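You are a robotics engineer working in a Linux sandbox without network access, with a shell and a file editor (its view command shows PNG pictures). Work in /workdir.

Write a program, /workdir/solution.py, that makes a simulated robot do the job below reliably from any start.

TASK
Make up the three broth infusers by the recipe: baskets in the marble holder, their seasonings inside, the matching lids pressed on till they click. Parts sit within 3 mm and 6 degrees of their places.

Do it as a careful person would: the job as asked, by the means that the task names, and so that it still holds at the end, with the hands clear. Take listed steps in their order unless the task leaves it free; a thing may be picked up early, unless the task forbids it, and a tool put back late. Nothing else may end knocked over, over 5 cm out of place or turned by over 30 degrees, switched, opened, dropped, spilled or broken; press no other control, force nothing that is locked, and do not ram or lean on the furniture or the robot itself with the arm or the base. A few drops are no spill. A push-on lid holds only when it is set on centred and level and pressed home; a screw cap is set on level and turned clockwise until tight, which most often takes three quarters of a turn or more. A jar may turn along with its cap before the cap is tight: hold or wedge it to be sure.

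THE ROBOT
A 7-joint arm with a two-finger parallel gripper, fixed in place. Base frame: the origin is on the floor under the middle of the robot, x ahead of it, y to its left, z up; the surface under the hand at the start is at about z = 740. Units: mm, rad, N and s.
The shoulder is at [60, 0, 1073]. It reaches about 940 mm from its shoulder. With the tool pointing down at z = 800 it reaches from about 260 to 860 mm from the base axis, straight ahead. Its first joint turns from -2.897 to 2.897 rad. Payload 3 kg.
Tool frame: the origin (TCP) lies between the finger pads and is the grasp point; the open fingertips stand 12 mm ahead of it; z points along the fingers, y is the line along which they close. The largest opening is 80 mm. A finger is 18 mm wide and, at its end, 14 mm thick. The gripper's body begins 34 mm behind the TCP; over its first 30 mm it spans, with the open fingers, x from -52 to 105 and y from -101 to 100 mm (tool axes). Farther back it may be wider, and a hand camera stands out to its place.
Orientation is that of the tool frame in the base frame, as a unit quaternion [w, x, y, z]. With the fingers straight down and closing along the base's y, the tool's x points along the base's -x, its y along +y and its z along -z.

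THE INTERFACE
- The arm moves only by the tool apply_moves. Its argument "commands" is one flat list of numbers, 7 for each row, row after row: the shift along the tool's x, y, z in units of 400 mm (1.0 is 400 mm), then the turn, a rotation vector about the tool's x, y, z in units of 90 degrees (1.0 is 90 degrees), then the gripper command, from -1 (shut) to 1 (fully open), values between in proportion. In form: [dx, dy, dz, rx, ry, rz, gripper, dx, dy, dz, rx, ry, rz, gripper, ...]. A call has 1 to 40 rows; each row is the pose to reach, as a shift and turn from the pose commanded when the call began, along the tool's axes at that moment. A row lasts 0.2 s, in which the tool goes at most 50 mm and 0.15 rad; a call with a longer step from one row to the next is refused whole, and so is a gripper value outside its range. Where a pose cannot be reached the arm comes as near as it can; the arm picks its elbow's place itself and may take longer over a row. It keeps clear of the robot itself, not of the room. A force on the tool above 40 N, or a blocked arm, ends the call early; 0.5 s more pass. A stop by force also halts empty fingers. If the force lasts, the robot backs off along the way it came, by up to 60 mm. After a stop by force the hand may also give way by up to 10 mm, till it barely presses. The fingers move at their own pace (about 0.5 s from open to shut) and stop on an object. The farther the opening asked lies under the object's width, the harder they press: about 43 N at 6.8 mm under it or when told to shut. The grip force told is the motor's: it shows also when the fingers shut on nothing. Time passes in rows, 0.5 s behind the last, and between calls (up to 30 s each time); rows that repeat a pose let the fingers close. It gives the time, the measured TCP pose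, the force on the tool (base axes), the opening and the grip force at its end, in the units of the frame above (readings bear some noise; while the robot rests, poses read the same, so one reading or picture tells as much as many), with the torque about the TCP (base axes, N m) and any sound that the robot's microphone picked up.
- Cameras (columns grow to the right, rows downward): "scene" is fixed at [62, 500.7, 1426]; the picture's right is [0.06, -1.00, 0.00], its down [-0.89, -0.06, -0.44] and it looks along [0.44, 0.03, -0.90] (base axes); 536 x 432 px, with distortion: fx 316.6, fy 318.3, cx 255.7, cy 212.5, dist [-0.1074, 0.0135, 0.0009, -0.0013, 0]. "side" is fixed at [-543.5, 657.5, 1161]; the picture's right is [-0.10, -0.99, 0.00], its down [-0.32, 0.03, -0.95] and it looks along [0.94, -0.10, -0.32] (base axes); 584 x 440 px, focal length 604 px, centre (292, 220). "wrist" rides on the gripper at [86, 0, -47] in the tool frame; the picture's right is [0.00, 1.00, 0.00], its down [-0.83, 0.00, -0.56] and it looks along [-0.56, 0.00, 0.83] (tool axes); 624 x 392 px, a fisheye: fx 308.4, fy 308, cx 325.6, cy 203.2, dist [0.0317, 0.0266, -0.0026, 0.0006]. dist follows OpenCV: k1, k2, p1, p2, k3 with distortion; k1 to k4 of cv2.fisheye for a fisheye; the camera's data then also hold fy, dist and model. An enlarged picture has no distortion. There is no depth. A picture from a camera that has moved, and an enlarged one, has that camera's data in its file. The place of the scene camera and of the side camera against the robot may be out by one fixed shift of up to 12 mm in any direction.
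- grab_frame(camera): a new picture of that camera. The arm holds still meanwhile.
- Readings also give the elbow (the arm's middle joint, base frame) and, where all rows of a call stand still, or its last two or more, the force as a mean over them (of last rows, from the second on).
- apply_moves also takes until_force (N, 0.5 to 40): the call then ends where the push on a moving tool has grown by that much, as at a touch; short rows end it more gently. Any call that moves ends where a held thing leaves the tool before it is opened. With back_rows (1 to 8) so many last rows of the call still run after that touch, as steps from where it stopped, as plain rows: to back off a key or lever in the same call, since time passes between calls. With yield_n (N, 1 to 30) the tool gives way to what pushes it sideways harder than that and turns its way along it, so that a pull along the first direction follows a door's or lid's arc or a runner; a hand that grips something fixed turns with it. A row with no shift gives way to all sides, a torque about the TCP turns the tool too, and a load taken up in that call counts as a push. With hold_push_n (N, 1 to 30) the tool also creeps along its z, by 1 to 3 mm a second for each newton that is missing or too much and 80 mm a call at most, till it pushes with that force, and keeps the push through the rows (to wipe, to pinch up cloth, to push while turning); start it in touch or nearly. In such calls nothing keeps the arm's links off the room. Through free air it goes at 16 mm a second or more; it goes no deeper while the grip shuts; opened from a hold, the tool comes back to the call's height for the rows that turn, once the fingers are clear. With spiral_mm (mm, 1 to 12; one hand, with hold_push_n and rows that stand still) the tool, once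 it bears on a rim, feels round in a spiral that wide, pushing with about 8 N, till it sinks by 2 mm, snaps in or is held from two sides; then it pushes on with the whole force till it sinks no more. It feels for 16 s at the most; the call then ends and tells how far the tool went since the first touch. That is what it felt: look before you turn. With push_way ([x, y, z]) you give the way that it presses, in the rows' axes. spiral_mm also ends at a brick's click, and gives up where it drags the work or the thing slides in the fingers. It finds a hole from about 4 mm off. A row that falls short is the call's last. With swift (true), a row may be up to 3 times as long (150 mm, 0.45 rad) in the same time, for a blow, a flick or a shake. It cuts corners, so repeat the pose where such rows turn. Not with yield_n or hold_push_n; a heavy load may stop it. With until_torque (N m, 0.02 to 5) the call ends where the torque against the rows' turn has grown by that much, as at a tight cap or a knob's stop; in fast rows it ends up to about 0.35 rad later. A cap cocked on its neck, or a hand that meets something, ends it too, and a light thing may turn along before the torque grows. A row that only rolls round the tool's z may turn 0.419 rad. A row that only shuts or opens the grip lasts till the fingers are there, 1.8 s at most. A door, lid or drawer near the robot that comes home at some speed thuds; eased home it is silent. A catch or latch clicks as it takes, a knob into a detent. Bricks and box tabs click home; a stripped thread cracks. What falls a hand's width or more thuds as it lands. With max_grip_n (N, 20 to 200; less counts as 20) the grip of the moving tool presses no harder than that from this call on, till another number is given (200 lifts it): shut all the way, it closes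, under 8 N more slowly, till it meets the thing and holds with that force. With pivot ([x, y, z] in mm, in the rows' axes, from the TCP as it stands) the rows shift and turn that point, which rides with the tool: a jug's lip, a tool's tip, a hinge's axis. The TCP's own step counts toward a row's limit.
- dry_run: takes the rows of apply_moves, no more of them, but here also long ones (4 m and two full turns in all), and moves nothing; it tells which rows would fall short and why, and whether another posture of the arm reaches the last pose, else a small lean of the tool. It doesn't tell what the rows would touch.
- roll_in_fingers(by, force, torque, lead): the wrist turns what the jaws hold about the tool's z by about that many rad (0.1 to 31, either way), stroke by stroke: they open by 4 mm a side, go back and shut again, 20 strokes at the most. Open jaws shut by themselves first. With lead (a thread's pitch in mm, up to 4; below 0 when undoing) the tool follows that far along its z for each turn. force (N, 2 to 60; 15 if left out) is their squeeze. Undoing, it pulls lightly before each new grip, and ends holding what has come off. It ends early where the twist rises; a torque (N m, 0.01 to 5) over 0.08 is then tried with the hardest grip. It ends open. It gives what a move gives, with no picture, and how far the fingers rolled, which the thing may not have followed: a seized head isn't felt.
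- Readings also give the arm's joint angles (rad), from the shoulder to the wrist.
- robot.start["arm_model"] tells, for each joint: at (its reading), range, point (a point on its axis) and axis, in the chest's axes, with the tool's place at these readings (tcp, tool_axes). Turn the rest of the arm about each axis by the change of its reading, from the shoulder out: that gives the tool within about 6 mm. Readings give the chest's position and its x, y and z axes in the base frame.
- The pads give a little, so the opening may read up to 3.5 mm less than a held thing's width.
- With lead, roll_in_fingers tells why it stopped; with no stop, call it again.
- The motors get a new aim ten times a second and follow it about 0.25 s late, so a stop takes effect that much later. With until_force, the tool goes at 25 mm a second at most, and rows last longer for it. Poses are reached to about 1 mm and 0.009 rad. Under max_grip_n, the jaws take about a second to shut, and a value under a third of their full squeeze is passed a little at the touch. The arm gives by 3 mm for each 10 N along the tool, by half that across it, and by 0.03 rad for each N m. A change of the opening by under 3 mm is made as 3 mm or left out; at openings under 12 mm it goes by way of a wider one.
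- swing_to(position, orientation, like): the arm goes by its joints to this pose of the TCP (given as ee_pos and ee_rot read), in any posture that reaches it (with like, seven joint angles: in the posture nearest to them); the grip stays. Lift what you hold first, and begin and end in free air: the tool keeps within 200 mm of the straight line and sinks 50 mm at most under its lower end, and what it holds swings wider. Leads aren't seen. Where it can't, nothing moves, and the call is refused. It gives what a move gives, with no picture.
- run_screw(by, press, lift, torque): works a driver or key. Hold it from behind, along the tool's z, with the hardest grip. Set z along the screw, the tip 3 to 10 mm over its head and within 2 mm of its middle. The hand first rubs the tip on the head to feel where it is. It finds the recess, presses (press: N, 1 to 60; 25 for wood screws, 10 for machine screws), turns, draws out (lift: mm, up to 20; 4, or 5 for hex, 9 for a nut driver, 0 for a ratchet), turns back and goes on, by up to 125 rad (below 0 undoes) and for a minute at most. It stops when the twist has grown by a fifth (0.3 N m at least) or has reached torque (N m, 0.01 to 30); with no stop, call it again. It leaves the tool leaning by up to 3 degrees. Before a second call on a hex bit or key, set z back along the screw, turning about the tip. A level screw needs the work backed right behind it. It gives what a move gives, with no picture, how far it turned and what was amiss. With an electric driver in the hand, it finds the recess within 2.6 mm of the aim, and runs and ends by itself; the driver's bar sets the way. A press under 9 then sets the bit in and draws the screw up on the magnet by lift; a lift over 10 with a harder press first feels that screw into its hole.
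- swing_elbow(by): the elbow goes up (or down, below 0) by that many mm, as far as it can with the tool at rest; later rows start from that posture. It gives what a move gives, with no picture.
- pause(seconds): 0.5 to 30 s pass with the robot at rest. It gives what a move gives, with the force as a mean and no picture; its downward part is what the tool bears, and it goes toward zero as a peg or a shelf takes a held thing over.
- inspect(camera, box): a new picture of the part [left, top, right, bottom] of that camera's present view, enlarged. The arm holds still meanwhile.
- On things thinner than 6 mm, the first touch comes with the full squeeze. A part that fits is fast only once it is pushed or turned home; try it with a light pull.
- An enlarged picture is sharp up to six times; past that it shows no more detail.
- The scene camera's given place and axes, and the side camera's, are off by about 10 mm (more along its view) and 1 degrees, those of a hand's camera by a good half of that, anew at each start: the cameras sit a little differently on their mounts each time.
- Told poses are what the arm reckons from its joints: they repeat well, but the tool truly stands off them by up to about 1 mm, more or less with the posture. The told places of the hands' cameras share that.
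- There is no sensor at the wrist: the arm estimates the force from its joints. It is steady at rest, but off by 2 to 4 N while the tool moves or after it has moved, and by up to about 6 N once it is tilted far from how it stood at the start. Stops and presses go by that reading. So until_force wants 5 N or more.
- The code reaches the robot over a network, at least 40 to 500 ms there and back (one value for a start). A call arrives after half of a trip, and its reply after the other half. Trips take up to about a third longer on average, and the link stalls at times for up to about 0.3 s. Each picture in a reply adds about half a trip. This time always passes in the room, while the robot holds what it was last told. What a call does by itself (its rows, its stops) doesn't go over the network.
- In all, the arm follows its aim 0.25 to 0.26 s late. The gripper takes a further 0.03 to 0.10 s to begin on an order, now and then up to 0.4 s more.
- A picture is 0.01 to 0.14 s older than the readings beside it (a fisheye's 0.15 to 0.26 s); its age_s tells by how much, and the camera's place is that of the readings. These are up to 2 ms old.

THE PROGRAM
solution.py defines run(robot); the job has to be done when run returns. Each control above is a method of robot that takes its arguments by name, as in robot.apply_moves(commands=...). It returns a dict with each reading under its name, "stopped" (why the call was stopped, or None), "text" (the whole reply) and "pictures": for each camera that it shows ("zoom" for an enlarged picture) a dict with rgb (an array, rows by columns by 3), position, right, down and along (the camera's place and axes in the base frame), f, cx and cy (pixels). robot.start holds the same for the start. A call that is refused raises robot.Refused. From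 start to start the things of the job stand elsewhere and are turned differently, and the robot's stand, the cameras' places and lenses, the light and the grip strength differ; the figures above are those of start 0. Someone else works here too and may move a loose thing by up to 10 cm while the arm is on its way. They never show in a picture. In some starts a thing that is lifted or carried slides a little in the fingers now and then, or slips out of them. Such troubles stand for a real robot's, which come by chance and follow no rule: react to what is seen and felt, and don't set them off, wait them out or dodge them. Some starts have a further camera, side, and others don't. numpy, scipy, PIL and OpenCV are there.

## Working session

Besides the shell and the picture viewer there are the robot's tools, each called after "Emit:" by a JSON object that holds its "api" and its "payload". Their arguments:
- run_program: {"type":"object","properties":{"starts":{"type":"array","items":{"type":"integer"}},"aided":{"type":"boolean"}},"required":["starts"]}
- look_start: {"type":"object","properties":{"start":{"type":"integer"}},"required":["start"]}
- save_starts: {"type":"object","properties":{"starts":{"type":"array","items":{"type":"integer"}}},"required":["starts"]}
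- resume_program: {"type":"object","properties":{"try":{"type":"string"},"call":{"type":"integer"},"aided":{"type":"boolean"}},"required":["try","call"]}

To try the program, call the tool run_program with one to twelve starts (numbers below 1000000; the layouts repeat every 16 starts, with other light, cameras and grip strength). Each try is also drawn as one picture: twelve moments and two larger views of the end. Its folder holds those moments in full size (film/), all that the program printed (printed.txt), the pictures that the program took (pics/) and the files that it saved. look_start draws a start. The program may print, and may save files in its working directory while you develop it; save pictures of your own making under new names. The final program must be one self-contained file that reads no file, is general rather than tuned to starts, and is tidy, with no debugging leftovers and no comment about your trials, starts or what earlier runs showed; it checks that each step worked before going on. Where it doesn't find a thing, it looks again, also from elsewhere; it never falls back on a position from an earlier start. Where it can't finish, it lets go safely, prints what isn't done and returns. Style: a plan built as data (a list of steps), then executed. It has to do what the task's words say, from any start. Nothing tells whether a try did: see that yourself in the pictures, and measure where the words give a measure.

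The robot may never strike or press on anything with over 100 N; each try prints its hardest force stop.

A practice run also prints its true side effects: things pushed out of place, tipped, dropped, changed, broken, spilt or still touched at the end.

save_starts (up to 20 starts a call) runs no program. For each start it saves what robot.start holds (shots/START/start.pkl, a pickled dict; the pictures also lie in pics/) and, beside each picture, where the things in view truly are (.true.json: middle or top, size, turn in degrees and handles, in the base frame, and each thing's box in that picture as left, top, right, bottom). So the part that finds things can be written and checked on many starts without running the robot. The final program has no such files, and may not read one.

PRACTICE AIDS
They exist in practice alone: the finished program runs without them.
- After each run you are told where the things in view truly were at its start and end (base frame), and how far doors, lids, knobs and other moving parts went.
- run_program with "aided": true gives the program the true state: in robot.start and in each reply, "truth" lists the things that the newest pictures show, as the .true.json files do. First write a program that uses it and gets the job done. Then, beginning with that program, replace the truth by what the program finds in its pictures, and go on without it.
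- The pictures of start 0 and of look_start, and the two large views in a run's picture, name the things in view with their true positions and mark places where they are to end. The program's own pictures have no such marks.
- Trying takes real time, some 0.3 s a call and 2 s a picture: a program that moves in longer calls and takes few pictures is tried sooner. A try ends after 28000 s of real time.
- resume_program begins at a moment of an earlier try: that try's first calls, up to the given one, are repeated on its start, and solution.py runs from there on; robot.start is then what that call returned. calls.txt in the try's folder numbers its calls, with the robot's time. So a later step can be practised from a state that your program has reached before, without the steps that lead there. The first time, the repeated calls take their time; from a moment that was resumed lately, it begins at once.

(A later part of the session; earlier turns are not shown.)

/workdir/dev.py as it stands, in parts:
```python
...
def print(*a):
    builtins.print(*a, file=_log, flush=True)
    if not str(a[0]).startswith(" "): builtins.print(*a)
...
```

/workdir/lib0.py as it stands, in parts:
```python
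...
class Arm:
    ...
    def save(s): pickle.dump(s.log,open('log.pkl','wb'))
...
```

```bash
cd /workdir && cat src/80_cook.py
```

```text
# ---------------------------------------------------------------- looking and handling

class Cook:
    """Looks round the table and carries out the steps."""

    def __init__(self, robot):
        self.robot, self.arm = robot, Arm(robot)
        self.mount, self.white, self.room = np.zeros(6), None, None
        self.wanted = [(step.kind, step.colour if step.kind in RIMS else "") for step in PLAN]
        self.held = self.taken = self.last_seen = None
        self.well_poses, self.insides, self.clicked = {}, {}, set()

    # ------------------------------------------------------------ looking

    def look(self):
        view = View(self.robot.grab_frame(camera="wrist")["pictures"]["wrist"], self.mount)
        if self.mount.any():
            for points in finger_points(self.arm.opening, 10.0):
                view.hide(self.arm.pose.world(points))
        return view

    def look_from(self, pose):
        """A picture from the pose, or from as near to it as the arm gets."""
        self.arm.move(pose, settle=3)
        return self.look()

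    def viewpoint(self, target, height, tilts=(-0.55,), turn=0.0):
        """The pose that has the camera as nearly straight over the target as the arm can get, turned about that far."""
        outward, choices = unit(azimuth(target)), []
        liked = Pose(target, self.arm.aim.yaw + turn, self.arm.aim.lean)
        for pull, tilt, yaw in itertools.product(range(0, 240, 30), tilts, yaws(target, np.pi / 6, self.arm.aim.yaw)):
            pose = Pose.putting(CAMERA_AT, target + [*(-pull * outward), height], yaw,
                                tilt * unit(yaw) + pull / height / 2 * outward)
            choices.append((pose, pull / 20 + 0.3 * pose.turn_to(liked)))
        return self.room.chart().roomiest(choices, OPEN, "look")

    def look_down(self, target, height, turn=0.0):
        self.travel(self.viewpoint(target, height, turn=turn), self.room.chart(), OPEN)
        return self.look()

    def overviews(self, places, height):
        """Goes from place to place and gives each with a picture from over it, but for those it can't get to."""
        for place in places:
            with suppress(Trouble):
                yield place, self.look_down(place, height)

    def look_at_well(self, colour):
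        """A close picture of a well, each time from the same pose."""
        if colour not in self.well_poses:
            self.well_poses[colour] = self.viewpoint(self.room.well(colour), 150, (-0.55, -0.35))
        self.travel(self.well_poses[colour], self.room.chart(), OPEN)
        return self.look()

    def find_holder(self):
        """Looks round in front of the robot. The hand turns only once it is there, clear of a mast on the stand."""
        start = np.clip(azimuth(self.arm.aim.at), -1.2, 1.2)
        for heading in (start, *np.copysign(0.6, start) * np.arange(2.5, -3, -1)):
            place = np.r_[SHOULDER[:2] + 430 * unit(heading), 1080]
            self.arm.move(replace(self.arm.aim, at=place))
            holder = spot_holder(self.look_from(Pose(place, heading)))
            if holder:
                return holder
        raise Trouble("the holder is not to be seen")

    def calibrate(self, holder):
        """Pictures the holder from all round, which fixes both its place and the camera's. Returns the pictures."""
        views, frames = [], []
        for target, turn, tilt, distance in HOLDER_VIEWS:
            yaw = holder.angle + np.pi / 2 + turn
            pose = Pose.putting(CAMERA_AT + distance * CAMERA_AXES[:, 2], holder.world(target), yaw, tilt * unit(yaw))
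            view = self.look_from(pose) if pose.reachable() else None
            rough = view and spot_holder(view)
            if rough:
                views.append(view)
                frames.append(fit_holder(view, rough, (8, 4)))
        if len(views) < 4:
            raise Trouble("the holder is not to be seen well enough")
        for _ in range(2):
            mount, holder = calibrate(views, frames)
            frames = [fit_holder(view, holder, (4, 3)) for view in views]
        self.mount, self.room = mount, Room(holder)
        marble = holder.world([[[u, v, 0] for u in (-132, -46, 46, 132) for v in range(-28, 40, 4)]])
        self.white = np.nanmedian(np.vstack([view.colours(marble) for view in views]), (0, 1))
        return views

    def survey(self):
        """Finds the holder, the card, the board and the loose things."""
        views = self.calibrate(self.find_holder())
        room = self.room
        room.card = find_card(views, room.holder.frame)
        if not room.card:
            raise Trouble("the recipe card is not to be seen")
        for lookout, view in self.overviews(room.on_table(LOOKOUTS), 340):
            board = None if room.board else find_board(view, self.white)
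            room.board = room.board or board
            self.notice(view, lookout, 260)
            if board:
                beyond = 1.5 * board.frame.origin - 0.5 * room.holder.frame.origin
                self.note_clutter([view, self.look_down(beyond, 340)])
            if room.board and len(room.loose) >= len(self.wanted):
                return
        if not room.board:
            raise Trouble("the board is not to be seen")

    def note_clutter(self, views):
        room = self.room
        room.hide_kit(views, *(slab.frame.world(box_points((slab.u, slab.v, (TABLE - slab.frame.origin[2], 0)), 20))
                               for slab in (room.holder, room.board)))
        room.clutter = cKDTree(find_clutter(views, self.white, room.board.frame.origin, 360))

    def sightings(self, view, middle, reach):
        """The things still wanted that a picture shows round the middle; of baskets and lids, those that stand free."""
        room = self.room
        for kind, colour in {name for name in self.wanted if name[0] in RIMS}:
            for guess in spot_rims(view, kind, colour, np.array([*middle[:2], TABLE + RIM_HEIGHT[kind]]), reach):
                guess = room.rest(view, guess, RIM_HEIGHT[kind])
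                if guess is None or room.holder.covers(guess, 15):
                    continue
                top, share = fit_rim(view, kind, colour, guess, 5.0)
                if share > 0.7 and np.linalg.norm(top - view.level(top, guess[2])) < 0.07 * np.linalg.norm(top - view.at):
                    yield Thing(kind, colour, view.level(top, guess[2]), misfit=1 - share)
        for kind, guess in spot_seasonings(view, self.white, np.array([*middle[:2], BOARD_TOP + 8]), reach):
            guess = room.rest(view, guess, SEASONINGS[kind][1][2] / 2)
            if (kind, "") in self.wanted and guess is not None and room.may_be_food(view, guess):
                found = fit_seasoning(view, self.white, kind, guess)
                if found:
                    yield Thing(kind, "", *found)

    def notice(self, view, middle, reach):
        """Brings the list of loose things up to date with a picture. Returns those seen in it."""
        known, kept = self.room.loose, []
        seen = [thing for thing in self.sightings(view, middle, reach) if apart(thing.at, middle) < 1.3 * reach]
        doubts = {thing: thing.misfit - 0.5 * any(other.name == thing.name and thing.overlaps(other) for other in known)
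                  for thing in seen}
        for thing in known:
            if apart(thing.at, middle) > reach / 2 or np.isnan(view.colours(thing.foot[None] + up(thing.height))).any():
                doubts[thing] = thing.misfit + 0.5
        for thing in sorted(doubts, key=doubts.get):
            alike = sum(other.name == thing.name for other in kept)
            if alike < self.wanted.count(thing.name) and not any(map(thing.overlaps, kept)):
                kept.append(thing)
        self.room.loose = kept
        return [thing for thing in seen if thing in kept]

    def spot_fallen(self, kind, colour, view, middle):
        """The top and the lean of a basket or lid that lies askew round the middle of a picture; or None.
        It doesn't show against the label of its colour, so that is looked at from the side."""
        room, label = self.room, self.room.label(colour)
        room.hide_kit([view], label, *room.band(colour))
        patches = spot_colour(view, colour, middle + up(35), 200)[:2]
        if apart(middle, label.mean(0)) < 60:
            patches.append(label.mean(0) + up(20))
        for patch in patches:
            views = [self.look_down(patch + aside, 210) for aside in 80 * circle(3)]
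            room.hide_kit(views, label)
            top, lean, share = fit_fallen(views, kind, colour, patch)
            if share > 0.8:
                return top, lean
        return None

    def locate(self, kind, colour):
        """The known things of that kind. If there are none, looks for them, first where one was lost."""
        room, places = self.room, self.room.on_table(LOOKOUTS)
        if self.last_seen is not None:
            lost = np.array([*self.last_seen[:2], TABLE])
            places = [lost, *(lost + 110 * circle(3)), *sorted(places, key=lambda place: apart(place, lost))]
        for place, view in self.overviews(itertools.takewhile(lambda _: not room.known(kind, colour), places), 370):
            self.notice(view, place, 260)
            fallen = kind in RIMS and not room.known(kind, colour) and self.spot_fallen(kind, colour, view, place)
            if fallen:
                self.stand_up(kind, colour, *fallen)
        if not room.known(kind, colour):
            raise Trouble(f"the {kind} is not to be seen")
        return room.known(kind, colour)

    # ------------------------------------------------------------ moving and gripping

    def travel(self, goal, chart, jaws=None, shunned=()):
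        arm = self.arm
        load = self.held.load if self.held else np.zeros((0, 3))
        way = chart.route(arm.aim, goal, max(jaws or 0.0, arm.opening), load, shunned)
        arm.raise_elbow()
        arm.go(*way, jaws=jaws, step=25.0 if self.held else 45.0, settle=3)

    def hold_for(self, thing):
        chart = self.room.chart(without=thing)
        choices = [(held, cost + 0.25 * held.grip.turn_to(self.arm.aim)) for held, cost in grips(thing)]
        return cheapest(choices, lambda held: chart.cramp(held.grip, held.jaws), f"no room to grip the {thing.kind}")

    def close_look(self, thing, attempt):
        """A picture of a thing: first from over its grip, if the camera has it in view from there, then from other sides."""
        with suppress(NoRoom):
            held = not attempt and self.hold_for(thing)
            if held and held.grip.tilt < STEEPEST_LOOK:
                self.travel(held.grip.shifted(up(HOVER)), self.room.chart(), held.jaws)
                return self.look()
        return self.look_down(thing.at, 170 + 15 * attempt, turn=(-1) ** attempt * attempt / 2)

    def approach(self, kind, colour):
        """Goes to a thing of that kind, till it is seen from close by where it is expected. Returns it."""
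        room = self.room
        for attempt in range(6):
            thing = min(self.locate(kind, colour), key=lambda thing: apart(thing.at, room.holder.frame.origin))
            self.last_seen = thing.at
            with suppress(NoRoom):
                for found in self.notice(self.close_look(thing, attempt), thing.at, 90):
                    if found.name == thing.name and apart(found.at, thing.at) < 12:
                        return found
        raise Trouble(f"the {kind} can't be made out from close by")

    def fetch(self, kind, colour):
        """Takes a thing of that kind. A lid that can't be gripped square where it stands is first set out."""
        held = self.hold_for(self.approach(kind, colour))
        if kind == "lid" and abs(held.grip.skew) > 0.1:
            self.room.loose.remove(held.thing)
            self.set_out(held, held.grip)
            held = self.hold_for(self.approach(kind, colour))
        self.travel(held.grip.shifted(up(HOVER)), self.room.chart(), held.jaws)
        self.room.loose.remove(held.thing)
        self.take(held, held.grip)

    def take(self, held, pose):
        """Comes down from over the pose, grips and lifts."""
        arm, kind = self.arm, held.thing.kind
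        limit = 200.0 if kind in SOFT else 20.0 if kind in SEASONINGS else 40.0
        arm.go(pose, slack=3.0, step=5.0, settle=2, until_force=8.0, max_grip_n=limit)
        self.held = self.taken = held
        if kind not in SOFT:
            arm.go(arm.aim, jaws=0.0)
        elif not arm.pinch(held.width):
            self.release()
        self.check_grip()
        arm.go(pose.shifted(up(HOVER)), step=12.0)

    def stand_up(self, kind, colour, top, lean):
        """Sets out a basket or lid that lies askew."""
        chart = self.room.chart()
        self.set_out(*cheapest(fallen_grips(kind, colour, top, lean), lambda way: chart.cramp(way[1], way[0].jaws),
                               f"no room to grip the fallen {kind}"))

    def set_out(self, held, pose):
        """Takes a basket or lid from the pose and stands it on a spare spot."""
        arm, room, chart, thing = self.arm, self.room, self.room.chart(), held.thing
        spots = [spot for spot in room.on_table(SPARE_SPOTS)
                 if (chart.layers[-1][chart.cells(spot + 30 * circle(12))] < TABLE + 25).all()]
        down = chart.roomiest([(other, cost + apart(spot, thing.at) / 100 + 0.25 * other.turn_to(pose))
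                               for spot in spots for other, cost in standings(held, spot)],
                              held.jaws, f"stand the {thing.kind} up")
        self.travel(pose.shifted(up(2 * HOVER)), chart, held.jaws)
        self.take(held, pose)
        self.haul(down.shifted(up(HOVER)), down.at)
        arm.move(down, step=5.0, settle=2, until_force=8.0)
        room.loose.append(Thing(*thing.name, np.array([*arm.aim.world(held.load).mean(0)[:2], TABLE + thing.height])))
        self.release()

    def holding(self):
        """Whether the thing taken is in the fingers. A pinch on soft food is too light to tell by its force."""
        arm, held = self.arm, self.held
        return held and abs(arm.opening - held.width) < 9 and (held.thing.kind in SOFT or arm.reply["grasp_force"] > 3.0)

    def check_grip(self):
        if not self.holding():
            raise Trouble("it is not in the fingers")

    def carry(self, place, hover, heading=None):
        """Takes the held thing to that height over the place. Returns the tool's yaw for setting it down."""
        yaw = self.yaw_for(place, heading)
        self.haul(self.held.pose_for(place + up(hover), yaw), place)
        return yaw

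    def yaw_for(self, place, heading=None):
        held, choices = self.held, []
        for yaw in yaws(place, np.pi / 12, held.grip.yaw):
            pose = held.pose_for(place, yaw)
            askew = 0.0 if heading is None else held.askew(yaw, heading)
            choices.append((pose, 0.25 * pose.turn_to(self.arm.aim) + askew))
        return self.room.chart().roomiest(choices, held.width + 14, f"set the {held.thing.kind} down").yaw

    def haul(self, goal, place):
        """Travels with the held thing, but not over any open basket other than one at the place."""
        shunned = [basket.at for colour, basket in self.room.baskets.items()
                   if colour not in self.room.lids and apart(basket.at, place) > 30]
        self.travel(goal, self.room.chart(), shunned=shunned)
        self.check_grip()

    def show_lid(self, place):
        """Holds the lid near the place, where the camera sees nothing of its colour behind it."""
        held, room, yaw = self.held, self.room, self.yaw_for(place)
        alike = np.vstack([room.label(held.thing.colour), place + 30 * circle(24), place + 30 * circle(24) - up(15)])
        chart, choices = room.chart(), []
        for aside in np.vstack([reach * circle(12) for reach in (50, 70, 90, 110, 130)]):
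            spot = place + aside + up(45)
            pose = held.pose_for(spot, yaw)
            camera = pose.world(CAMERA_AT)
            behind = camera + (alike - camera) * (spot[2] - camera[2]) / (alike[:, 2:] - camera[2])
            if (apart(behind, spot).min() > 40 and chart.clearance([pose], held.load) > MARGINS[1]
                    and all(apart(pose.at, basket.at) > 60 for colour, basket in room.baskets.items() if colour not in room.lids)):
                choices.append((pose, (apart(spot, place) + 0.3 * apart(spot, self.arm.aim.at)) / 40))
        self.haul(chart.roomiest(choices, KNOB_WIDTH, "look at the lid"), place)

    def measure_held(self):
        """Sees how the basket or lid now sits in the fingers."""
        thing, pose = self.held.thing, self.arm.pose
        expected = pose.world(self.held.grip.local(thing.at))
        top, slant, share = fit_held(self.look(), thing.kind, thing.colour, expected, pose)
        if share > 0.45:
            upright = rotation(-slant) if np.linalg.norm(slant) > 0.05 else np.eye(3)
            self.held = Held(Thing(thing.kind, thing.colour, pose.at + upright @ (top - pose.at)),
                             Pose.of(pose.at, upright @ pose.axes, pose.yaw), self.held.width)

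    def release(self):
        arm = self.arm
        arm.move(arm.aim, jaws=max(arm.opening, self.held.width if self.held else 0) + 12, settle=1)
        self.held = None
        arm.go(arm.aim.shifted(up(HOVER)), step=15.0)

    def recover(self):
        """Puts back what is still held, and lifts the hand clear."""
        arm = self.arm
        if self.holding():
            try:
                arm.go(arm.aim.shifted(up(20)), step=10.0)
                place, yaw = self.taken.thing.at, self.taken.grip.yaw
                self.travel(self.held.pose_for(place + up(HOVER), yaw), self.room.chart())
            except Trouble as trouble:
                print(f"The {self.held.thing.kind} goes down where it is: {trouble}.")
            foot = arm.aim.world(self.held.load)[:, 2].min()
            if self.holding():
                arm.move(arm.aim.shifted(up(TABLE - 2 - foot)), step=5.0, until_force=6.0)
        if self.held:
            self.last_seen = arm.aim.at
            self.release()
        arm.move(arm.aim.raised_to(max(arm.aim.at[2], TABLE + 100)), step=15.0)

    # ------------------------------------------------------------ the steps and their checks

    def seat(self, step):
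        arm, well, depth = self.arm, self.room.well(step.colour), HOLDER_TOP - WELL_FLOOR
        self.fetch(step.kind, step.colour)
        for _ in range(3):
            yaw = self.carry(well, depth + 16)
            if self.held.grip.tilt < STEEPEST_LOOK:
                self.measure_held()
            seated = self.held.pose_for(well, yaw)
            arm.go(seated.shifted(up(depth + 6)), step=6.0, settle=2)
            arm.sink_to(seated, 5.0)
            if arm.pose.at[2] < seated.at[2] + 5:
                return self.release()
            arm.go(seated.shifted(up(depth + 16)), step=6.0)
        raise Trouble("the basket does not go into its well")

    def seated(self, step):
        """Whether the basket is in its well. Notes its place and how it looks inside."""
        well, view = self.room.well(step.colour), self.look_at_well(step.colour)
        top, share = fit_rim(view, "basket", step.colour, well, 4.0)
        if share < 0.7 or apart(top, well) > 3 or abs(top[2] - well[2]) > 7:
            return False
        self.room.baskets[step.colour] = Thing("basket", step.colour, view.level(top, well[2]))
        self.insides[step.colour] = inside(view, self.white, view.level(top, well[2]))
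        return True

    def add(self, step):
        arm, holder = self.arm, self.room.holder.frame
        self.fetch(step.kind, "")
        corner = Frame(self.room.baskets[step.colour].at, holder.angle).world([*np.multiply(step.corner, 7.0), 0])
        place = corner + up(self.held.thing.height + 0.3)
        yaw = self.carry(place, 18, holder.angle + np.pi / 2)
        arm.go(self.held.pose_for(place, yaw), step=5.0, settle=2, until_force=8.0)
        self.release()

    def added(self, step):
        before = self.insides[step.colour]
        if not self.seated(step):
            raise Trouble(f"the {step.colour} basket has left its well")
        return changed_area(before, self.insides[step.colour]) > 60

    def press(self, step):
        arm, place = self.arm, self.room.lid_place(step.colour)
        self.fetch(step.kind, step.colour)
        for _ in range(3):
            self.show_lid(place)
            self.measure_held()
            closed = self.held.pose_for(place, self.carry(place, 25))
            arm.go(closed.shifted(up(12)), step=6.0, settle=2)
            if arm.press_home(closed):
                self.clicked.add(step.colour)
                return self.release()
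            arm.go(closed.shifted(up(25)), step=6.0)
        raise Trouble("the lid does not click")

    def pressed(self, step):
        if step.colour not in self.clicked:
            return False
        place = self.room.lid_place(step.colour)
        top, share = fit_rim(self.look_at_well(step.colour), "lid", step.colour, place, 4.0)
        if share < 0.7 or apart(top, place) > 3:
            return False
        self.room.lids[step.colour] = Thing("lid", step.colour, place)
        return True

    def passes(self, check, step):
        """The outcome of a check, which gets a second try if the hand is held up on its way to look."""
        with suppress(Trouble):
            return check(step)
        self.recover()
        return check(step)

    def carry_out(self, step):
        """Tries a step till its check is passed. Returns whether it was."""
        do, check = {"seat": (self.seat, self.seated), "add": (self.add, self.added),
                     "press": (self.press, self.pressed)}[step.action]
        for _ in range(ATTEMPTS):
            self.taken = None
            try:
                do(step)
            except Trouble as trouble:
                print(f"Could not {step}: {trouble}.")
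                self.recover()
            if self.taken and self.passes(check, step):
                self.wanted.pop(0)
                return True
        return False


def run(robot):
    cook, steps = Cook(robot), list(PLAN)
    try:
        cook.survey()
        while steps and cook.carry_out(steps[0]):
            steps.pop(0)
    except (Trouble, robot.Refused) as trouble:
        print(f"Stopped: {trouble}.")
    with suppress(Trouble, robot.Refused):
        cook.recover()
        cook.arm.move(cook.arm.aim.shifted(up(2 * HOVER)))
    for step in steps:
        print(f"Not done: {step}.")
```

View /workdir/runs/073_start306/film.png

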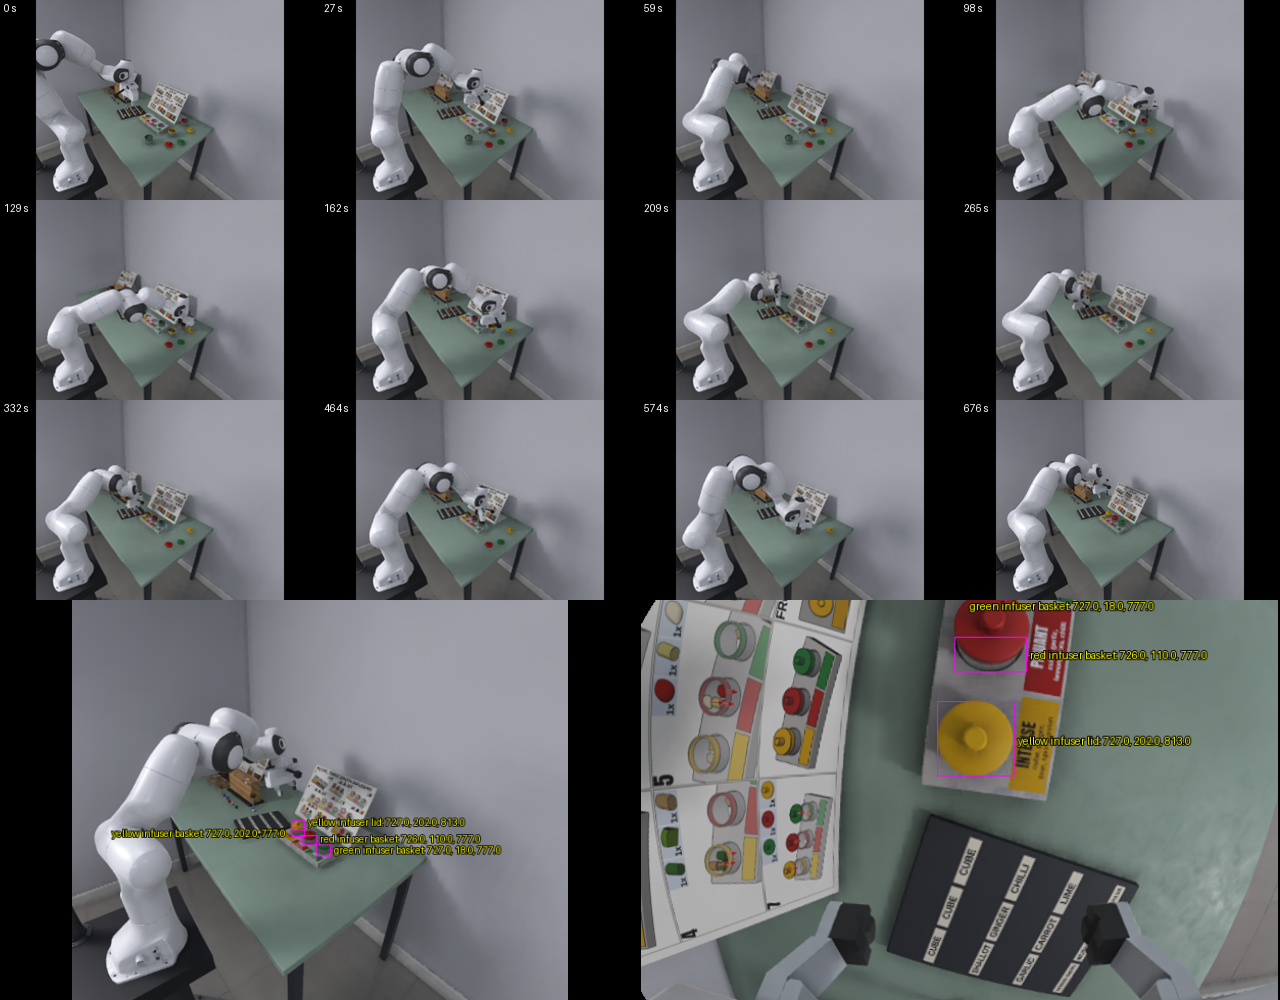

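```bash
cd /workdir && ls runs/073_start306; grep -v -E "(apply_moves|grab_frame|swing_elbow)$" runs/073_start306/calls.txt | head; cat runs/073_start306/printed.txt; sed -n 36,75p runs/073_start306/calls.txt | tr '\n' ';'; echo; cat dev.py; cat dv.py | head -80; cat mz.py
```

```text
calls.txt
film
film.png
pics
printed.txt
solution.py
Could not seat the basket of the red infuser: it is not in the fingers.
Could not press the lid of the red infuser: stopped in row 8: the held thing left the tool; the commanded pose is now the measured one.
36 83.7 s apply_moves;37 85.1 s apply_moves;38 86.5 s apply_moves;39 89.3 s apply_moves;40 89.7 s grab_frame;41 92.8 s apply_moves;42 93.1 s grab_frame;43 98.3 s apply_moves;44 100.3 s apply_moves;45 103.3 s apply_moves;46 104.7 s apply_moves;47 106.3 s apply_moves;48 107.7 s apply_moves;49 108.8 s apply_moves;50 113.1 s apply_moves;51 113.5 s grab_frame;52 117.3 s apply_moves;53 117.6 s grab_frame;54 122.2 s apply_moves;55 122.5 s grab_frame;56 124.7 s apply_moves;57 127.7 s apply_moves;58 129.4 s apply_moves;59 131.0 s apply_moves;60 136.3 s apply_moves;61 136.6 s grab_frame;62 138.4 s apply_moves;63 141.2 s apply_moves;64 143.0 s apply_moves;65 144.4 s apply_moves;66 149.3 s apply_moves;67 149.6 s grab_frame;68 152.9 s apply_moves;69 153.2 s grab_frame;70 155.4 s apply_moves;71 158.5 s apply_moves;72 160.2 s apply_moves;73 161.8 s apply_moves;74 167.9 s apply_moves;75 168.2 s grab_frame;

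# ---------------------------------------------------------------- DEV ONLY
import pickle, time as _t, traceback
_send, _look, _run, _carry_out = Arm.send, Cook.look, run, Cook.carry_out
_log = open("log.txt", "w"); _n = [0]; _shots = []; _step = [""]
import builtins
def print(*a):
    builtins.print(*a, file=_log, flush=True)
    if not str(a[0]).startswith(" "): builtins.print(*a)
def _dsend(self, rows, **o):
    ok = _send(self, rows, **o); r = self.reply; _n[0] += 1
    extra = [l for l in r["text"].split("\n") if any(w in l.lower() for w in ("sound", "click", "reach", "stop", "heard", "short", "thud"))]
    print(" ", _n[0], f"t{r['time']:.0f}", len(rows), o, f"j{self.jaws:.0f}", np.round(r["ee_pos"], 1), "err", np.round(r["ee_pos"] - rows[-1].at, 1), f"y{self.aim.yaw - azimuth(self.aim.at):.2f} l{np.linalg.norm(self.aim.lean):.2f} o{r['opening']:.1f} g{r['grasp_force']:.0f}", np.round(r["wrist_force"]), np.round(r["joint angles"], 1), *extra)
    return ok
def _dlook(self):
    v = _look(self); _n[0] += 1
    _shots.append(dict(n=_n[0], step=_step[0], pic=v.picture, mount=self.mount, white=self.white, pose=(self.arm.pose.at, self.arm.pose.yaw, self.arm.pose.lean), opening=self.arm.opening))
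    print(" ", _n[0], "look", len(_shots) - 1)
    return v
def _dcarry(self, step):
    _step[0] = str(step); print("  ==", step, f"cpu {_t.process_time():.0f}")
    _state[0] = self
    return _carry_out(self, step)
_state = [None]
_elbow = Arm.raise_elbow
def _delbow(self):
    r0 = self.reply; _elbow(self); r = self.reply
    if r is not r0:
        _n[0] += 1; print(" ", _n[0], "elbow", f"t{r['time']:.0f}", np.round(r["ee_pos"] - np.array(r0["ee_pos"]), 1), np.round(r0["elbow"]), np.round(r["elbow"]), np.round(r["joint angles"], 1), r["stopped"])
Arm.raise_elbow = _delbow
_notice = Cook.notice
def _dnotice(self, view, middle, reach):
    before = list(self.room.loose); seen = _notice(self, view, middle, reach); now = self.room.loose
    f = lambda t: f"{t.colour}{t.kind}@{t.at[0]:.0f},{t.at[1]:.0f},{t.at[2]:.0f}/{t.misfit:.1f}"
    same = lambda t, l: any(o.name == t.name and apart(o.at, t.at) < 5 for o in l)
    _shots[-1]["notice"] = (middle, reach)
    print("   notice +", *[f(t) for t in now if not same(t, before)], "| -", *[f(t) for t in before if not same(t, now)], "| =", *[f(t) for t in seen if t in now and same(t, before)], "| x", *[f(t) for t in seen if t not in now])
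    return seen
Cook.notice = _dnotice
Arm.send, Cook.look, Cook.carry_out = _dsend, _dlook, _dcarry
_fh, _ff, _ca, _sink, _ph = fit_held, fit_fallen, changed_area, Arm.sink_to, Arm.press_home
def fit_held(view, kind, colour, top, pose):
    r = _fh(view, kind, colour, top, pose); print("   held", (r[0] - top).round(1), np.degrees(r[1]).round(1), round(r[2], 2)); return r
def fit_fallen(*a):
    r = _ff(*a); print("   fallen", r[0].round(1), r[1].round(2), round(r[2], 2)); return r
def changed_area(*a):
    r = _ca(*a); print("   changed", r); return r
def _dsink(self, goal, slack):
    _sink(self, goal, slack); print("   sink dz", (self.pose.at - goal.at).round(1))
Arm.sink_to = _dsink
_fr = fit_rim
def fit_rim(view, kind, colour, top, play):
    r = _fr(view, kind, colour, top, play)
    if play == 4.0: print("   check", kind, (r[0] - top).round(1), round(r[1], 2))
    return r
def run(robot):
    try: _run(robot)
    finally:
        c = _state[0]; d = {}
        if c:
            f = lambda s: s and (s.frame.origin, s.frame.angle, s.u, s.v)
            d = dict(holder=f(c.room.holder), card=f(c.room.card), board=f(c.room.board), clutter=c.room.clutter.data)
        for e in _shots: e["pic"] = {**e["pic"], "rgb": cv2.imencode(".png", e["pic"]["rgb"])[1]}
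        pickle.dump(dict(shots=_shots, **d), open("log.pkl", "wb"))
import glob,json,pickle
for f in sorted(glob.glob('/workdir/src/*.py')): exec(compile(open(f).read(),f,'exec'))
from mz import mont
np.set_printoptions(precision=2,suppress=True,linewidth=170)
def loadpic(f):
    p=json.load(open(f[:-4]+'.json')); p={k:(np.array(v) if isinstance(v,list) else v) for k,v in p.items()}; p['rgb']=cv2.imread(f)[...,::-1].copy(); return p
def u8(c,g=1.0): return np.clip(np.nan_to_num(c)*g,0,255).astype('u1')[...,::-1].copy()
def truth(s): return json.load(open(f'/workdir/shots/{s%16}/pics/000_scene.true.json'))['things']
def loadrun(d):
    L=pickle.load(open(f'/workdir/runs/{d}/log.pkl','rb'))
    for e in L['shots']: e['pic']['rgb']=cv2.imdecode(e['pic']['rgb'],1)
    return L
def shotview(L,k,hide=True):
    e=L['shots'][k]; v=View(e['pic'],e['mount']); pose=Pose(*e['pose'])
    if hide and e['mount'].any():
        for p in finger_points(e['opening'],10.0): v.hide(pose.world(p))
    return v,pose,e
def mkroom(L):
    S=lambda t: t and Slab(Frame(t[0],t[1]),t[2],t[3])
    r=Room(S(L['holder']).frame); r.card=S(L['card']); r.board=S(L['board']); r.clutter=cKDTree(L['clutter']); return r
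def dots(im,px,col,z=2):
    for p in px: cv2.circle(im,(int(round((p[0]+.5)*z)),int(round((p[1]+.5)*z))),1,col,-1)
def big(v,z=2,g=1.3,raw=True): return cv2.resize(u8(v.picture['rgb'].astype('f4') if raw else v.rgb,g),None,fx=z,fy=z,interpolation=cv2.INTER_CUBIC)
def old_board_views():
    cal=pickle.load(open('/workdir/cal6.pkl','rb'))
    for s in (2,3,4,6,9,10):
        L={e['tag']:e for e in pickle.load(open(f'/workdir/runs/006_start{s}/log.pkl','rb'))}; m,o,a=cal[s]; H=Frame(o,a)
        V={t:View(e['pic'],m) for t,e in L.items() if 'dist' in e['pic']}
        for t,v in V.items():
            for P in finger_points(80): v.hide(Pose(*L[t]['aim']).world(P))
        w=np.median([np.nanmedian(V[t+'f'].colours(H.world([[[u,v,0] for u in (-132,-46,46,132) for v in range(-28,40,4)]])),(0,1)) for t in ('c0','c1','c2','c3','c4','c5')],0)
        for tag in ('bd','bn'): yield s,tag,V[tag],w,H
def garlic(s): return np.array([t['centre'] for t in truth(s) if 'clove' in t['name']][0])
import sys,cv2,numpy as np
def mont(ims,out,cols=3,w=600,h=None):
    h=h or w
    def pad(i):
        o=np.zeros((h,w,3),np.uint8); s=min(h/i.shape[0],w/i.shape[1]); i=cv2.resize(i,None,fx=s,fy=s,interpolation=cv2.INTER_AREA if s<1 else cv2.INTER_CUBIC)[:h,:w]; o[:i.shape[0],:i.shape[1]]=i; return o
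    I=[pad(i) for i in ims]
    while len(I)%cols: I.append(np.zeros((h,w,3),np.uint8))
    cv2.imwrite(out,np.vstack([np.hstack(I[k:k+cols]) for k in range(0,len(I),cols)]))
if __name__=='__main__':
    cols,w,h=map(int,sys.argv[1:4])
    mont([cv2.imread(f) for f in sys.argv[4:]],'v/a.png',cols,w,h)
```

```bash
cd /workdir && python - <<'E'
from PIL import Image
import glob
fs=sorted(glob.glob('runs/073_start309/pics/*_wrist.png'))
print([f[-13:-10] for f in fs])
sel=[f for f in fs if f[-13:-10] in ('052','054','066','068','071','073')]
W,H=624,392
s=Image.new('RGB',(W*2,H*3))
for k,f in enumerate(sel): s.paste(Image.open(f).convert('RGB'),(k%2*W,k//2*H))
s.save('v/p309.png')
E
```

```text
['000', '003', '006', '009', '011', '014', '016', '019', '022', '025', '027', '030', '032', '036', '044', '052', '054', '066', '068', '071', '073', '075', '080', '082', '084', '087', '090', '093', '095', '098', '101', '104', '106', '108']
```

View /workdir/v/p309.png

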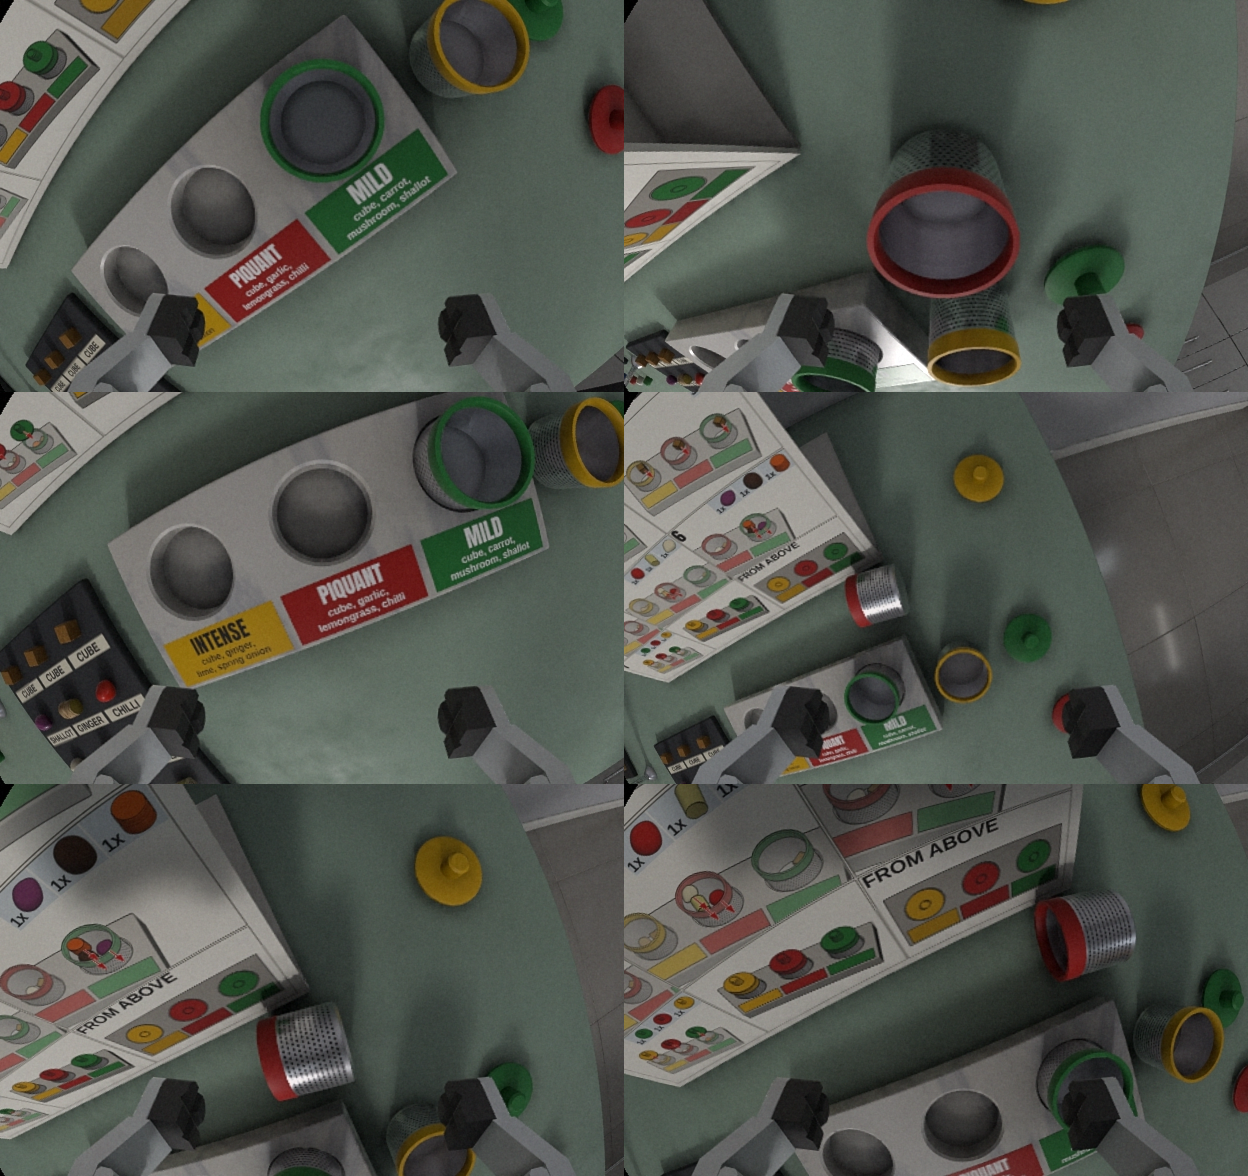

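```bash
cd /workdir
cp solution.py solution_072.txt; ls runs/073_start306/pics | grep png | sed -n 12,26p | tr '\n' ' '; cat x7.py; cat fake.py | head -120
```

```text
025_wrist.png 027_wrist.png 030_wrist.png 033_wrist.png 037_wrist.png 045_wrist.png 052_wrist.png 055_wrist.png 067_wrist.png 069_wrist.png 072_wrist.png 080_wrist.png 087_wrist.png 090_wrist.png 097_wrist.png # ---- experiment: deliberate drops with recovery; no food
import os
_rng = np.random.default_rng(int.from_bytes(os.urandom(4), "little")); _r = _rng.uniform
PLAN = [s for s in PLAN if s.action != "add"]
_haul, _dropped = Cook.haul, set()
def _xhaul(c, goal, place):
    t = c.held.thing
    if t.name in _dropped: return _haul(c, goal, place)
    _dropped.add(t.name)
    if t.kind == 'basket' and _r() < 0.6: return _haul(c, goal, place)
    u0 = WELL_U[t.colour]; p = _r()
    if t.kind == "basket":
        u, v = (141 + _r(3, 22), _r(-50, 0)) if p < 0.25 and t.colour == "green" else (u0 + _r(-20, 50), -73 - _r(0, 22)) if p < 0.6 else [u0, 0] + _r(6, 26) * unit(_r(-2, 0))
        foot = 786
    else:
        u, v = (u0 + _r(-20, 50), -73 - _r(-5, 22)) if p < 0.5 else [u0, 0] + _r(5, 40) * unit(_r(-2.5, -0.5))
        foot = 843 if p < 0.5 else 828
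    spot = c.room.holder.frame.world([u, v, foot + RIM_HEIGHT[t.kind] - HOLDER_TOP])
    _haul(c, c.held.pose_for(spot, c.yaw_for(spot)), spot)
    c.arm.move(c.arm.aim, jaws=OPEN, settle=3); c.arm.move(c.arm.aim, jaws=0.0)
    raise Trouble(f"dropped at {u:.0f},{v:.0f}")
Cook.haul = _xhaul
"""Kinematic dry run of the whole plan. fake.py SEED N MOVE layouts..."""
from dv import *
import sys,os,re,builtins,time
NAMES={'bouillon cube':'cube','ginger chunk':'ginger','lime chunk':'lime','spring onion chunk':'spring onion','small peeled clove':'garlic','lemongrass chunk':'lemongrass','red cherry pepper':'chilli','carrot chunk':'carrot','mushroom cap':'mushroom','small shallot':'shallot'}
def worlds():
    if os.path.exists('worlds.pkl'): return pickle.load(open('worlds.pkl','rb'))
    out={}
    for d in sorted(glob.glob('runs/*_start*/log.pkl')):
        r=d.split('/')[1]; s=int(r.split('start')[1])
        if int(r[:3])<54: continue
        L=pickle.load(open(d,'rb')); L.pop('shots')
        if 'holder' not in L: continue
        txt=open(f'runs/{r}/log.txt').read().split('==')[0]; lids={}
        for c,x,y in re.findall(r'(red|green)lid@(-?\d+),(-?\d+)',txt): lids[c]=(float(x),float(y))
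        if len(lids)==2: out.setdefault(s%16,[]).append((L,lids))
    pickle.dump(out,open('worlds.pkl','wb')); return out
W=worlds()
def world(s,rng):
    L,lids=W[s][rng.integers(len(W[s]))]; room=mkroom(L); n=lambda: np.r_[rng.normal(0,1,2),0]
    for t in truth(s):
        c=np.array(t['centre'],float); k=t['name']; h=np.radians(t['yaw'])+rng.normal(0,.05)
        if k in NAMES: room.loose.append(Thing(NAMES[k],'',np.r_[c[:2],752+SEASONINGS[NAMES[k]][1][2]/2]+n(),h))
        else: room.loose.append(Thing(k.split()[2],k.split()[0],np.r_[c[:2],795 if 'basket' in k else 750]+n()))
    for c,p in lids.items(): room.loose.append(Thing('lid',c,np.r_[p,750.]+n()))
    return room
class FArm(Arm):
    def __init__(s): s.jaws=OPEN; s.clicks=0; s.aim=Pose(np.array([400.,400,1000]),0.8); s.w=0; s.reply=dict(grasp_force=10); s.bad=[]; s.top=0
    pose=property(lambda s:s.aim); opening=property(lambda s:max(s.jaws,s.w))
    def send(s,rows,**o):
        for r in rows:
            st,b,ro=r.posture()
            if st>719 or not -2.07<ro<3.64: s.bad.append((round(st),round(b,2),round(ro,2)))
            if s.w: s.top=max(s.top,r.at[2])
        s.aim=rows[-1].shifted(np.random.normal(0,.4,3)); return True
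    def pinch(s,w): s.jaws=w-3; return True
    def sink_to(s,g,sl): s.go(g)
    def press_home(s,g): s.go(g); return True
    def raise_elbow(s): pass
class F(Cook):
    def __init__(s,room):
        s.arm=FArm(); s.room=room; s.mount=np.zeros(6); s.wanted=[0]*30; s.held=s.taken=s.last_seen=None; s.well_poses={}; s.clicked=set(); s.notes=[]
    def look(s): return None
    def notice(s,*a): return list(s.room.loose)
    def measure_held(s): pass
    def check_grip(s): s.arm.w=s.held.width
    def release(s): s.arm.w=0; s.arm.jaws=s.held.width+2; Cook.release(s)
    def seated(s,st): s.look_at_well(st.colour); s.room.baskets[st.colour]=Thing('basket',st.colour,s.room.well(st.colour)); return True
    def added(s,st): s.look_at_well(st.colour); return True
    def pressed(s,st): s.look_at_well(st.colour); s.room.lids[st.colour]=Thing('lid',st.colour,s.room.lid_place(st.colour)); return True
def shove(room,th,rng):
    ch=room.chart(without=th)
    for _ in range(200):
        at=th.at+np.r_[rng.uniform(40,100)*unit(rng.uniform(0,7)),0]; base=th.at[2]-th.height
        P=at+np.vstack([circle(24)*r for r in (th.tiers[0][0]+8,th.tiers[0][0]/2)]); H=ch.heights[ch.cells(P)]
        if apart(at,SHOULDER)<885 and np.ptp(H)<1 and H[0]<=base+1 and ch.clutter.query(at)[0]>40:
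            at[2]=H[0]+th.height; th.at=at; return
def play(room,rng,move):
    c=F(room); tops=[]
    for st in PLAN:
        if move and not ((st.kind in RIMS) == (move==1)):
            th=min(room.known(st.kind,st.colour if st.kind in RIMS else ''),key=lambda t:apart(t.at,room.holder.frame.origin)); room.loose.remove(th)
            if st.action=='seat': room.baskets[st.colour]=Thing('basket',st.colour,room.well(st.colour))
            continue
        th=min(room.known(st.kind,st.colour if st.kind in RIMS else ''),key=lambda t:apart(t.at,room.holder.frame.origin))
        if move: shove(room,th,rng)
        state=pickle.dumps((vars(c.arm.aim),[vars(t) for t in room.loose],list(room.baskets),list(room.lids)))
        try:
            c.arm.top=0; getattr(c,st.action)(st); {"seat":c.seated,"add":c.added,"press":c.pressed}[st.action](st); tops.append(c.arm.top)
        except Trouble as t:
            c.notes.append(f"!!{st.kind}{st.colour[0]} {room.holder.frame.local(th.at)[:2].round()} r{apart(th.at,SHOULDER):.0f}{' held'*bool(c.held)}: {t}"); c.held=None; c.arm.w=0; c.arm.aim=Pose(np.array([400.,400,1000]),0.8)
            if th in room.loose: room.loose.remove(th)
            if st.action=='seat': c.seated(st)
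        if c.arm.bad: c.notes.append(f"?{st.kind}{st.colour[0]} {c.arm.bad[0]}"); c.arm.bad=[]
    return c.notes,max(tops)
if __name__=='__main__':
    seed,n,move,*S=map(int,sys.argv[1:])
    for s in S or sorted(W):
        for k in range(n):
            rng=np.random.default_rng([seed+k,s]); np.random.seed(seed+k); t=time.time(); notes,top=play(world(s,rng),rng,move)
            print(s,seed+k,f"top{top:.0f} {time.time()-t:.0f}s",' | '.join(notes),flush=True)
```

```bash
cd /workdir && python - <<'E'
from PIL import Image, ImageDraw
import glob
fs=sorted(glob.glob('runs/073_start306/pics/*_wrist.png'))
sel=fs[15:21]
W,H=624,392
s=Image.new('RGB',(W*2,H*3))
for k,f in enumerate(sel):
    im=Image.open(f).convert('RGB'); ImageDraw.Draw(im).text((5,5),f[-13:],fill=(255,255,255)); s.paste(im,(k%2*W,k//2*H))
s.save('v/p306.png')
E
```

```text
(no output)
```

View /workdir/v/p306.png

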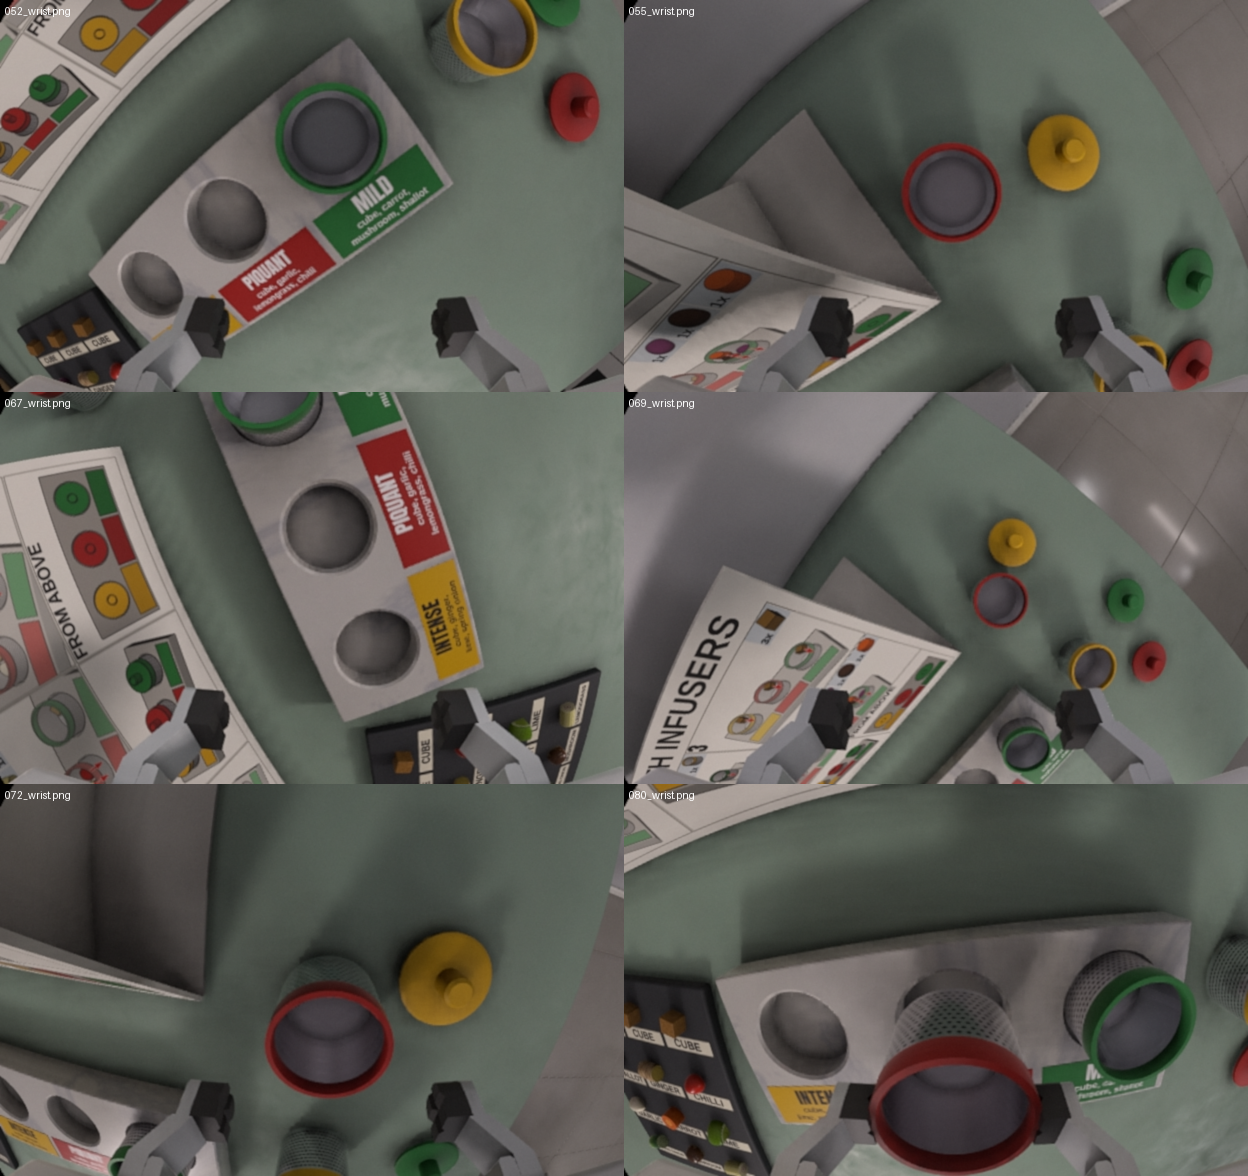

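```bash
cd /workdir && cat > solution.py <<'E'
import numpy as np
def run(robot):
    r = robot.start
    print(r["text"][:900])
E
```

```text
(no output)
```

Emit:
{"api": "resume_program", "payload": {"try": "073_start306", "call": 46}}

```text
start 306: the program ran to its end; ended at 105 s after 0 calls; force stops 0; side effects: none; picture: runs/074_start306/film.png
truly, at the start (base frame, mm): yellow infuser basket middle [723.0, -107.0, 767.0], turned -96.0 degrees; bouillon cube middle [765.0, 444.0, 759.0], turned -120.0 degrees; ginger chunk middle [694.0, 398.0, 760.0], turned -107.0 degrees; lime chunk middle [623.0, 351.0, 761.0], turned -94.0 degrees; spring onion chunk middle [589.0, 481.0, 760.0], turned -81.0 degrees; red infuser basket middle [917.0, -81.0, 767.0], turned -112.0 degrees; bouillon cube middle [752.0, 385.0, 759.0], turned -118.0 degrees; small peeled clove middle [647.0, 468.0, 760.0], turned -105.0 degrees; lemongrass chunk middle [564.0, 364.0, 759.0], turned -92.0 degrees; red cherry pepper middle [681.0, 339.0, 760.0], turned -79.0 degrees; green infuser basket middle [528.0, -55.0, 767.0], turned -95.0 degrees; bouillon cube middle [740.0, 326.0, 759.0], turned -116.0 degrees; carrot chunk middle [635.0, 410.0, 759.0], turned -103.0 degrees; mushroom cap middle [576.0, 422.0, 760.0], turned -90.0 degrees; small shallot middle [706.0, 456.0, 760.0], turned -127.0 degrees; yellow infuser lid middle [888.0, -169.0, 755.0], turned -87.0 degrees
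truly, at the end (base frame, mm): yellow infuser basket middle [723.0, -107.0, 767.0], turned -96.0 degrees; bouillon cube middle [765.0, 444.0, 759.0], turned -120.0 degrees; ginger chunk middle [694.0, 398.0, 760.0], turned -107.0 degrees; lime chunk middle [623.0, 351.0, 761.0], turned -94.0 degrees; spring onion chunk middle [589.0, 481.0, 760.0], turned -81.0 degrees; red infuser basket middle [863.0, -101.0, 767.0], turned -112.0 degrees; bouillon cube middle [752.0, 385.0, 759.0], turned -118.0 degrees; small peeled clove middle [647.0, 468.0, 760.0], turned -105.0 degrees; lemongrass chunk middle [564.0, 364.0, 759.0], turned -92.0 degrees; red cherry pepper middle [681.0, 339.0, 760.0], turned -79.0 degrees; green infuser basket middle [726.0, 18.0, 777.0], turned -91.0 degrees; bouillon cube middle [740.0, 326.0, 759.0], turned -116.0 degrees; carrot chunk middle [635.0, 410.0, 759.0], turned -103.0 degrees; mushroom cap middle [576.0, 422.0, 760.0], turned -90.0 degrees; small shallot middle [706.0, 456.0, 760.0], turned -127.0 degrees; yellow infuser lid middle [888.0, -169.0, 755.0], turned -87.0 degrees
time: 104.7
ee_pos: [915.0, -81.7, 792.2]
ee_rot: [0.28, -0.308, 0.904, 0.095]
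wrist_force: [1.6, 0.2, -1.0]
mean force: [1.58, 0.25, -1.02]
torque: [0.07, -0.05, 0.03]
opening: 0.0
grasp_force: 22.3
joint angles: [-0.272, 1.34, 0.274, 0.791, 0.326, 0.661, -1.138]
elbow: [380.0, -66.1, 1068.0]
joints allow a turn about the tool's z of: [3.316, -2.793]
chest position: [-0.0, 0.0, 1073.1]
chest axes: [[1.0, 0.0, 0.0], [0.0, 1.0, 0.0], [0.0, 0.0, 1.0]]
```

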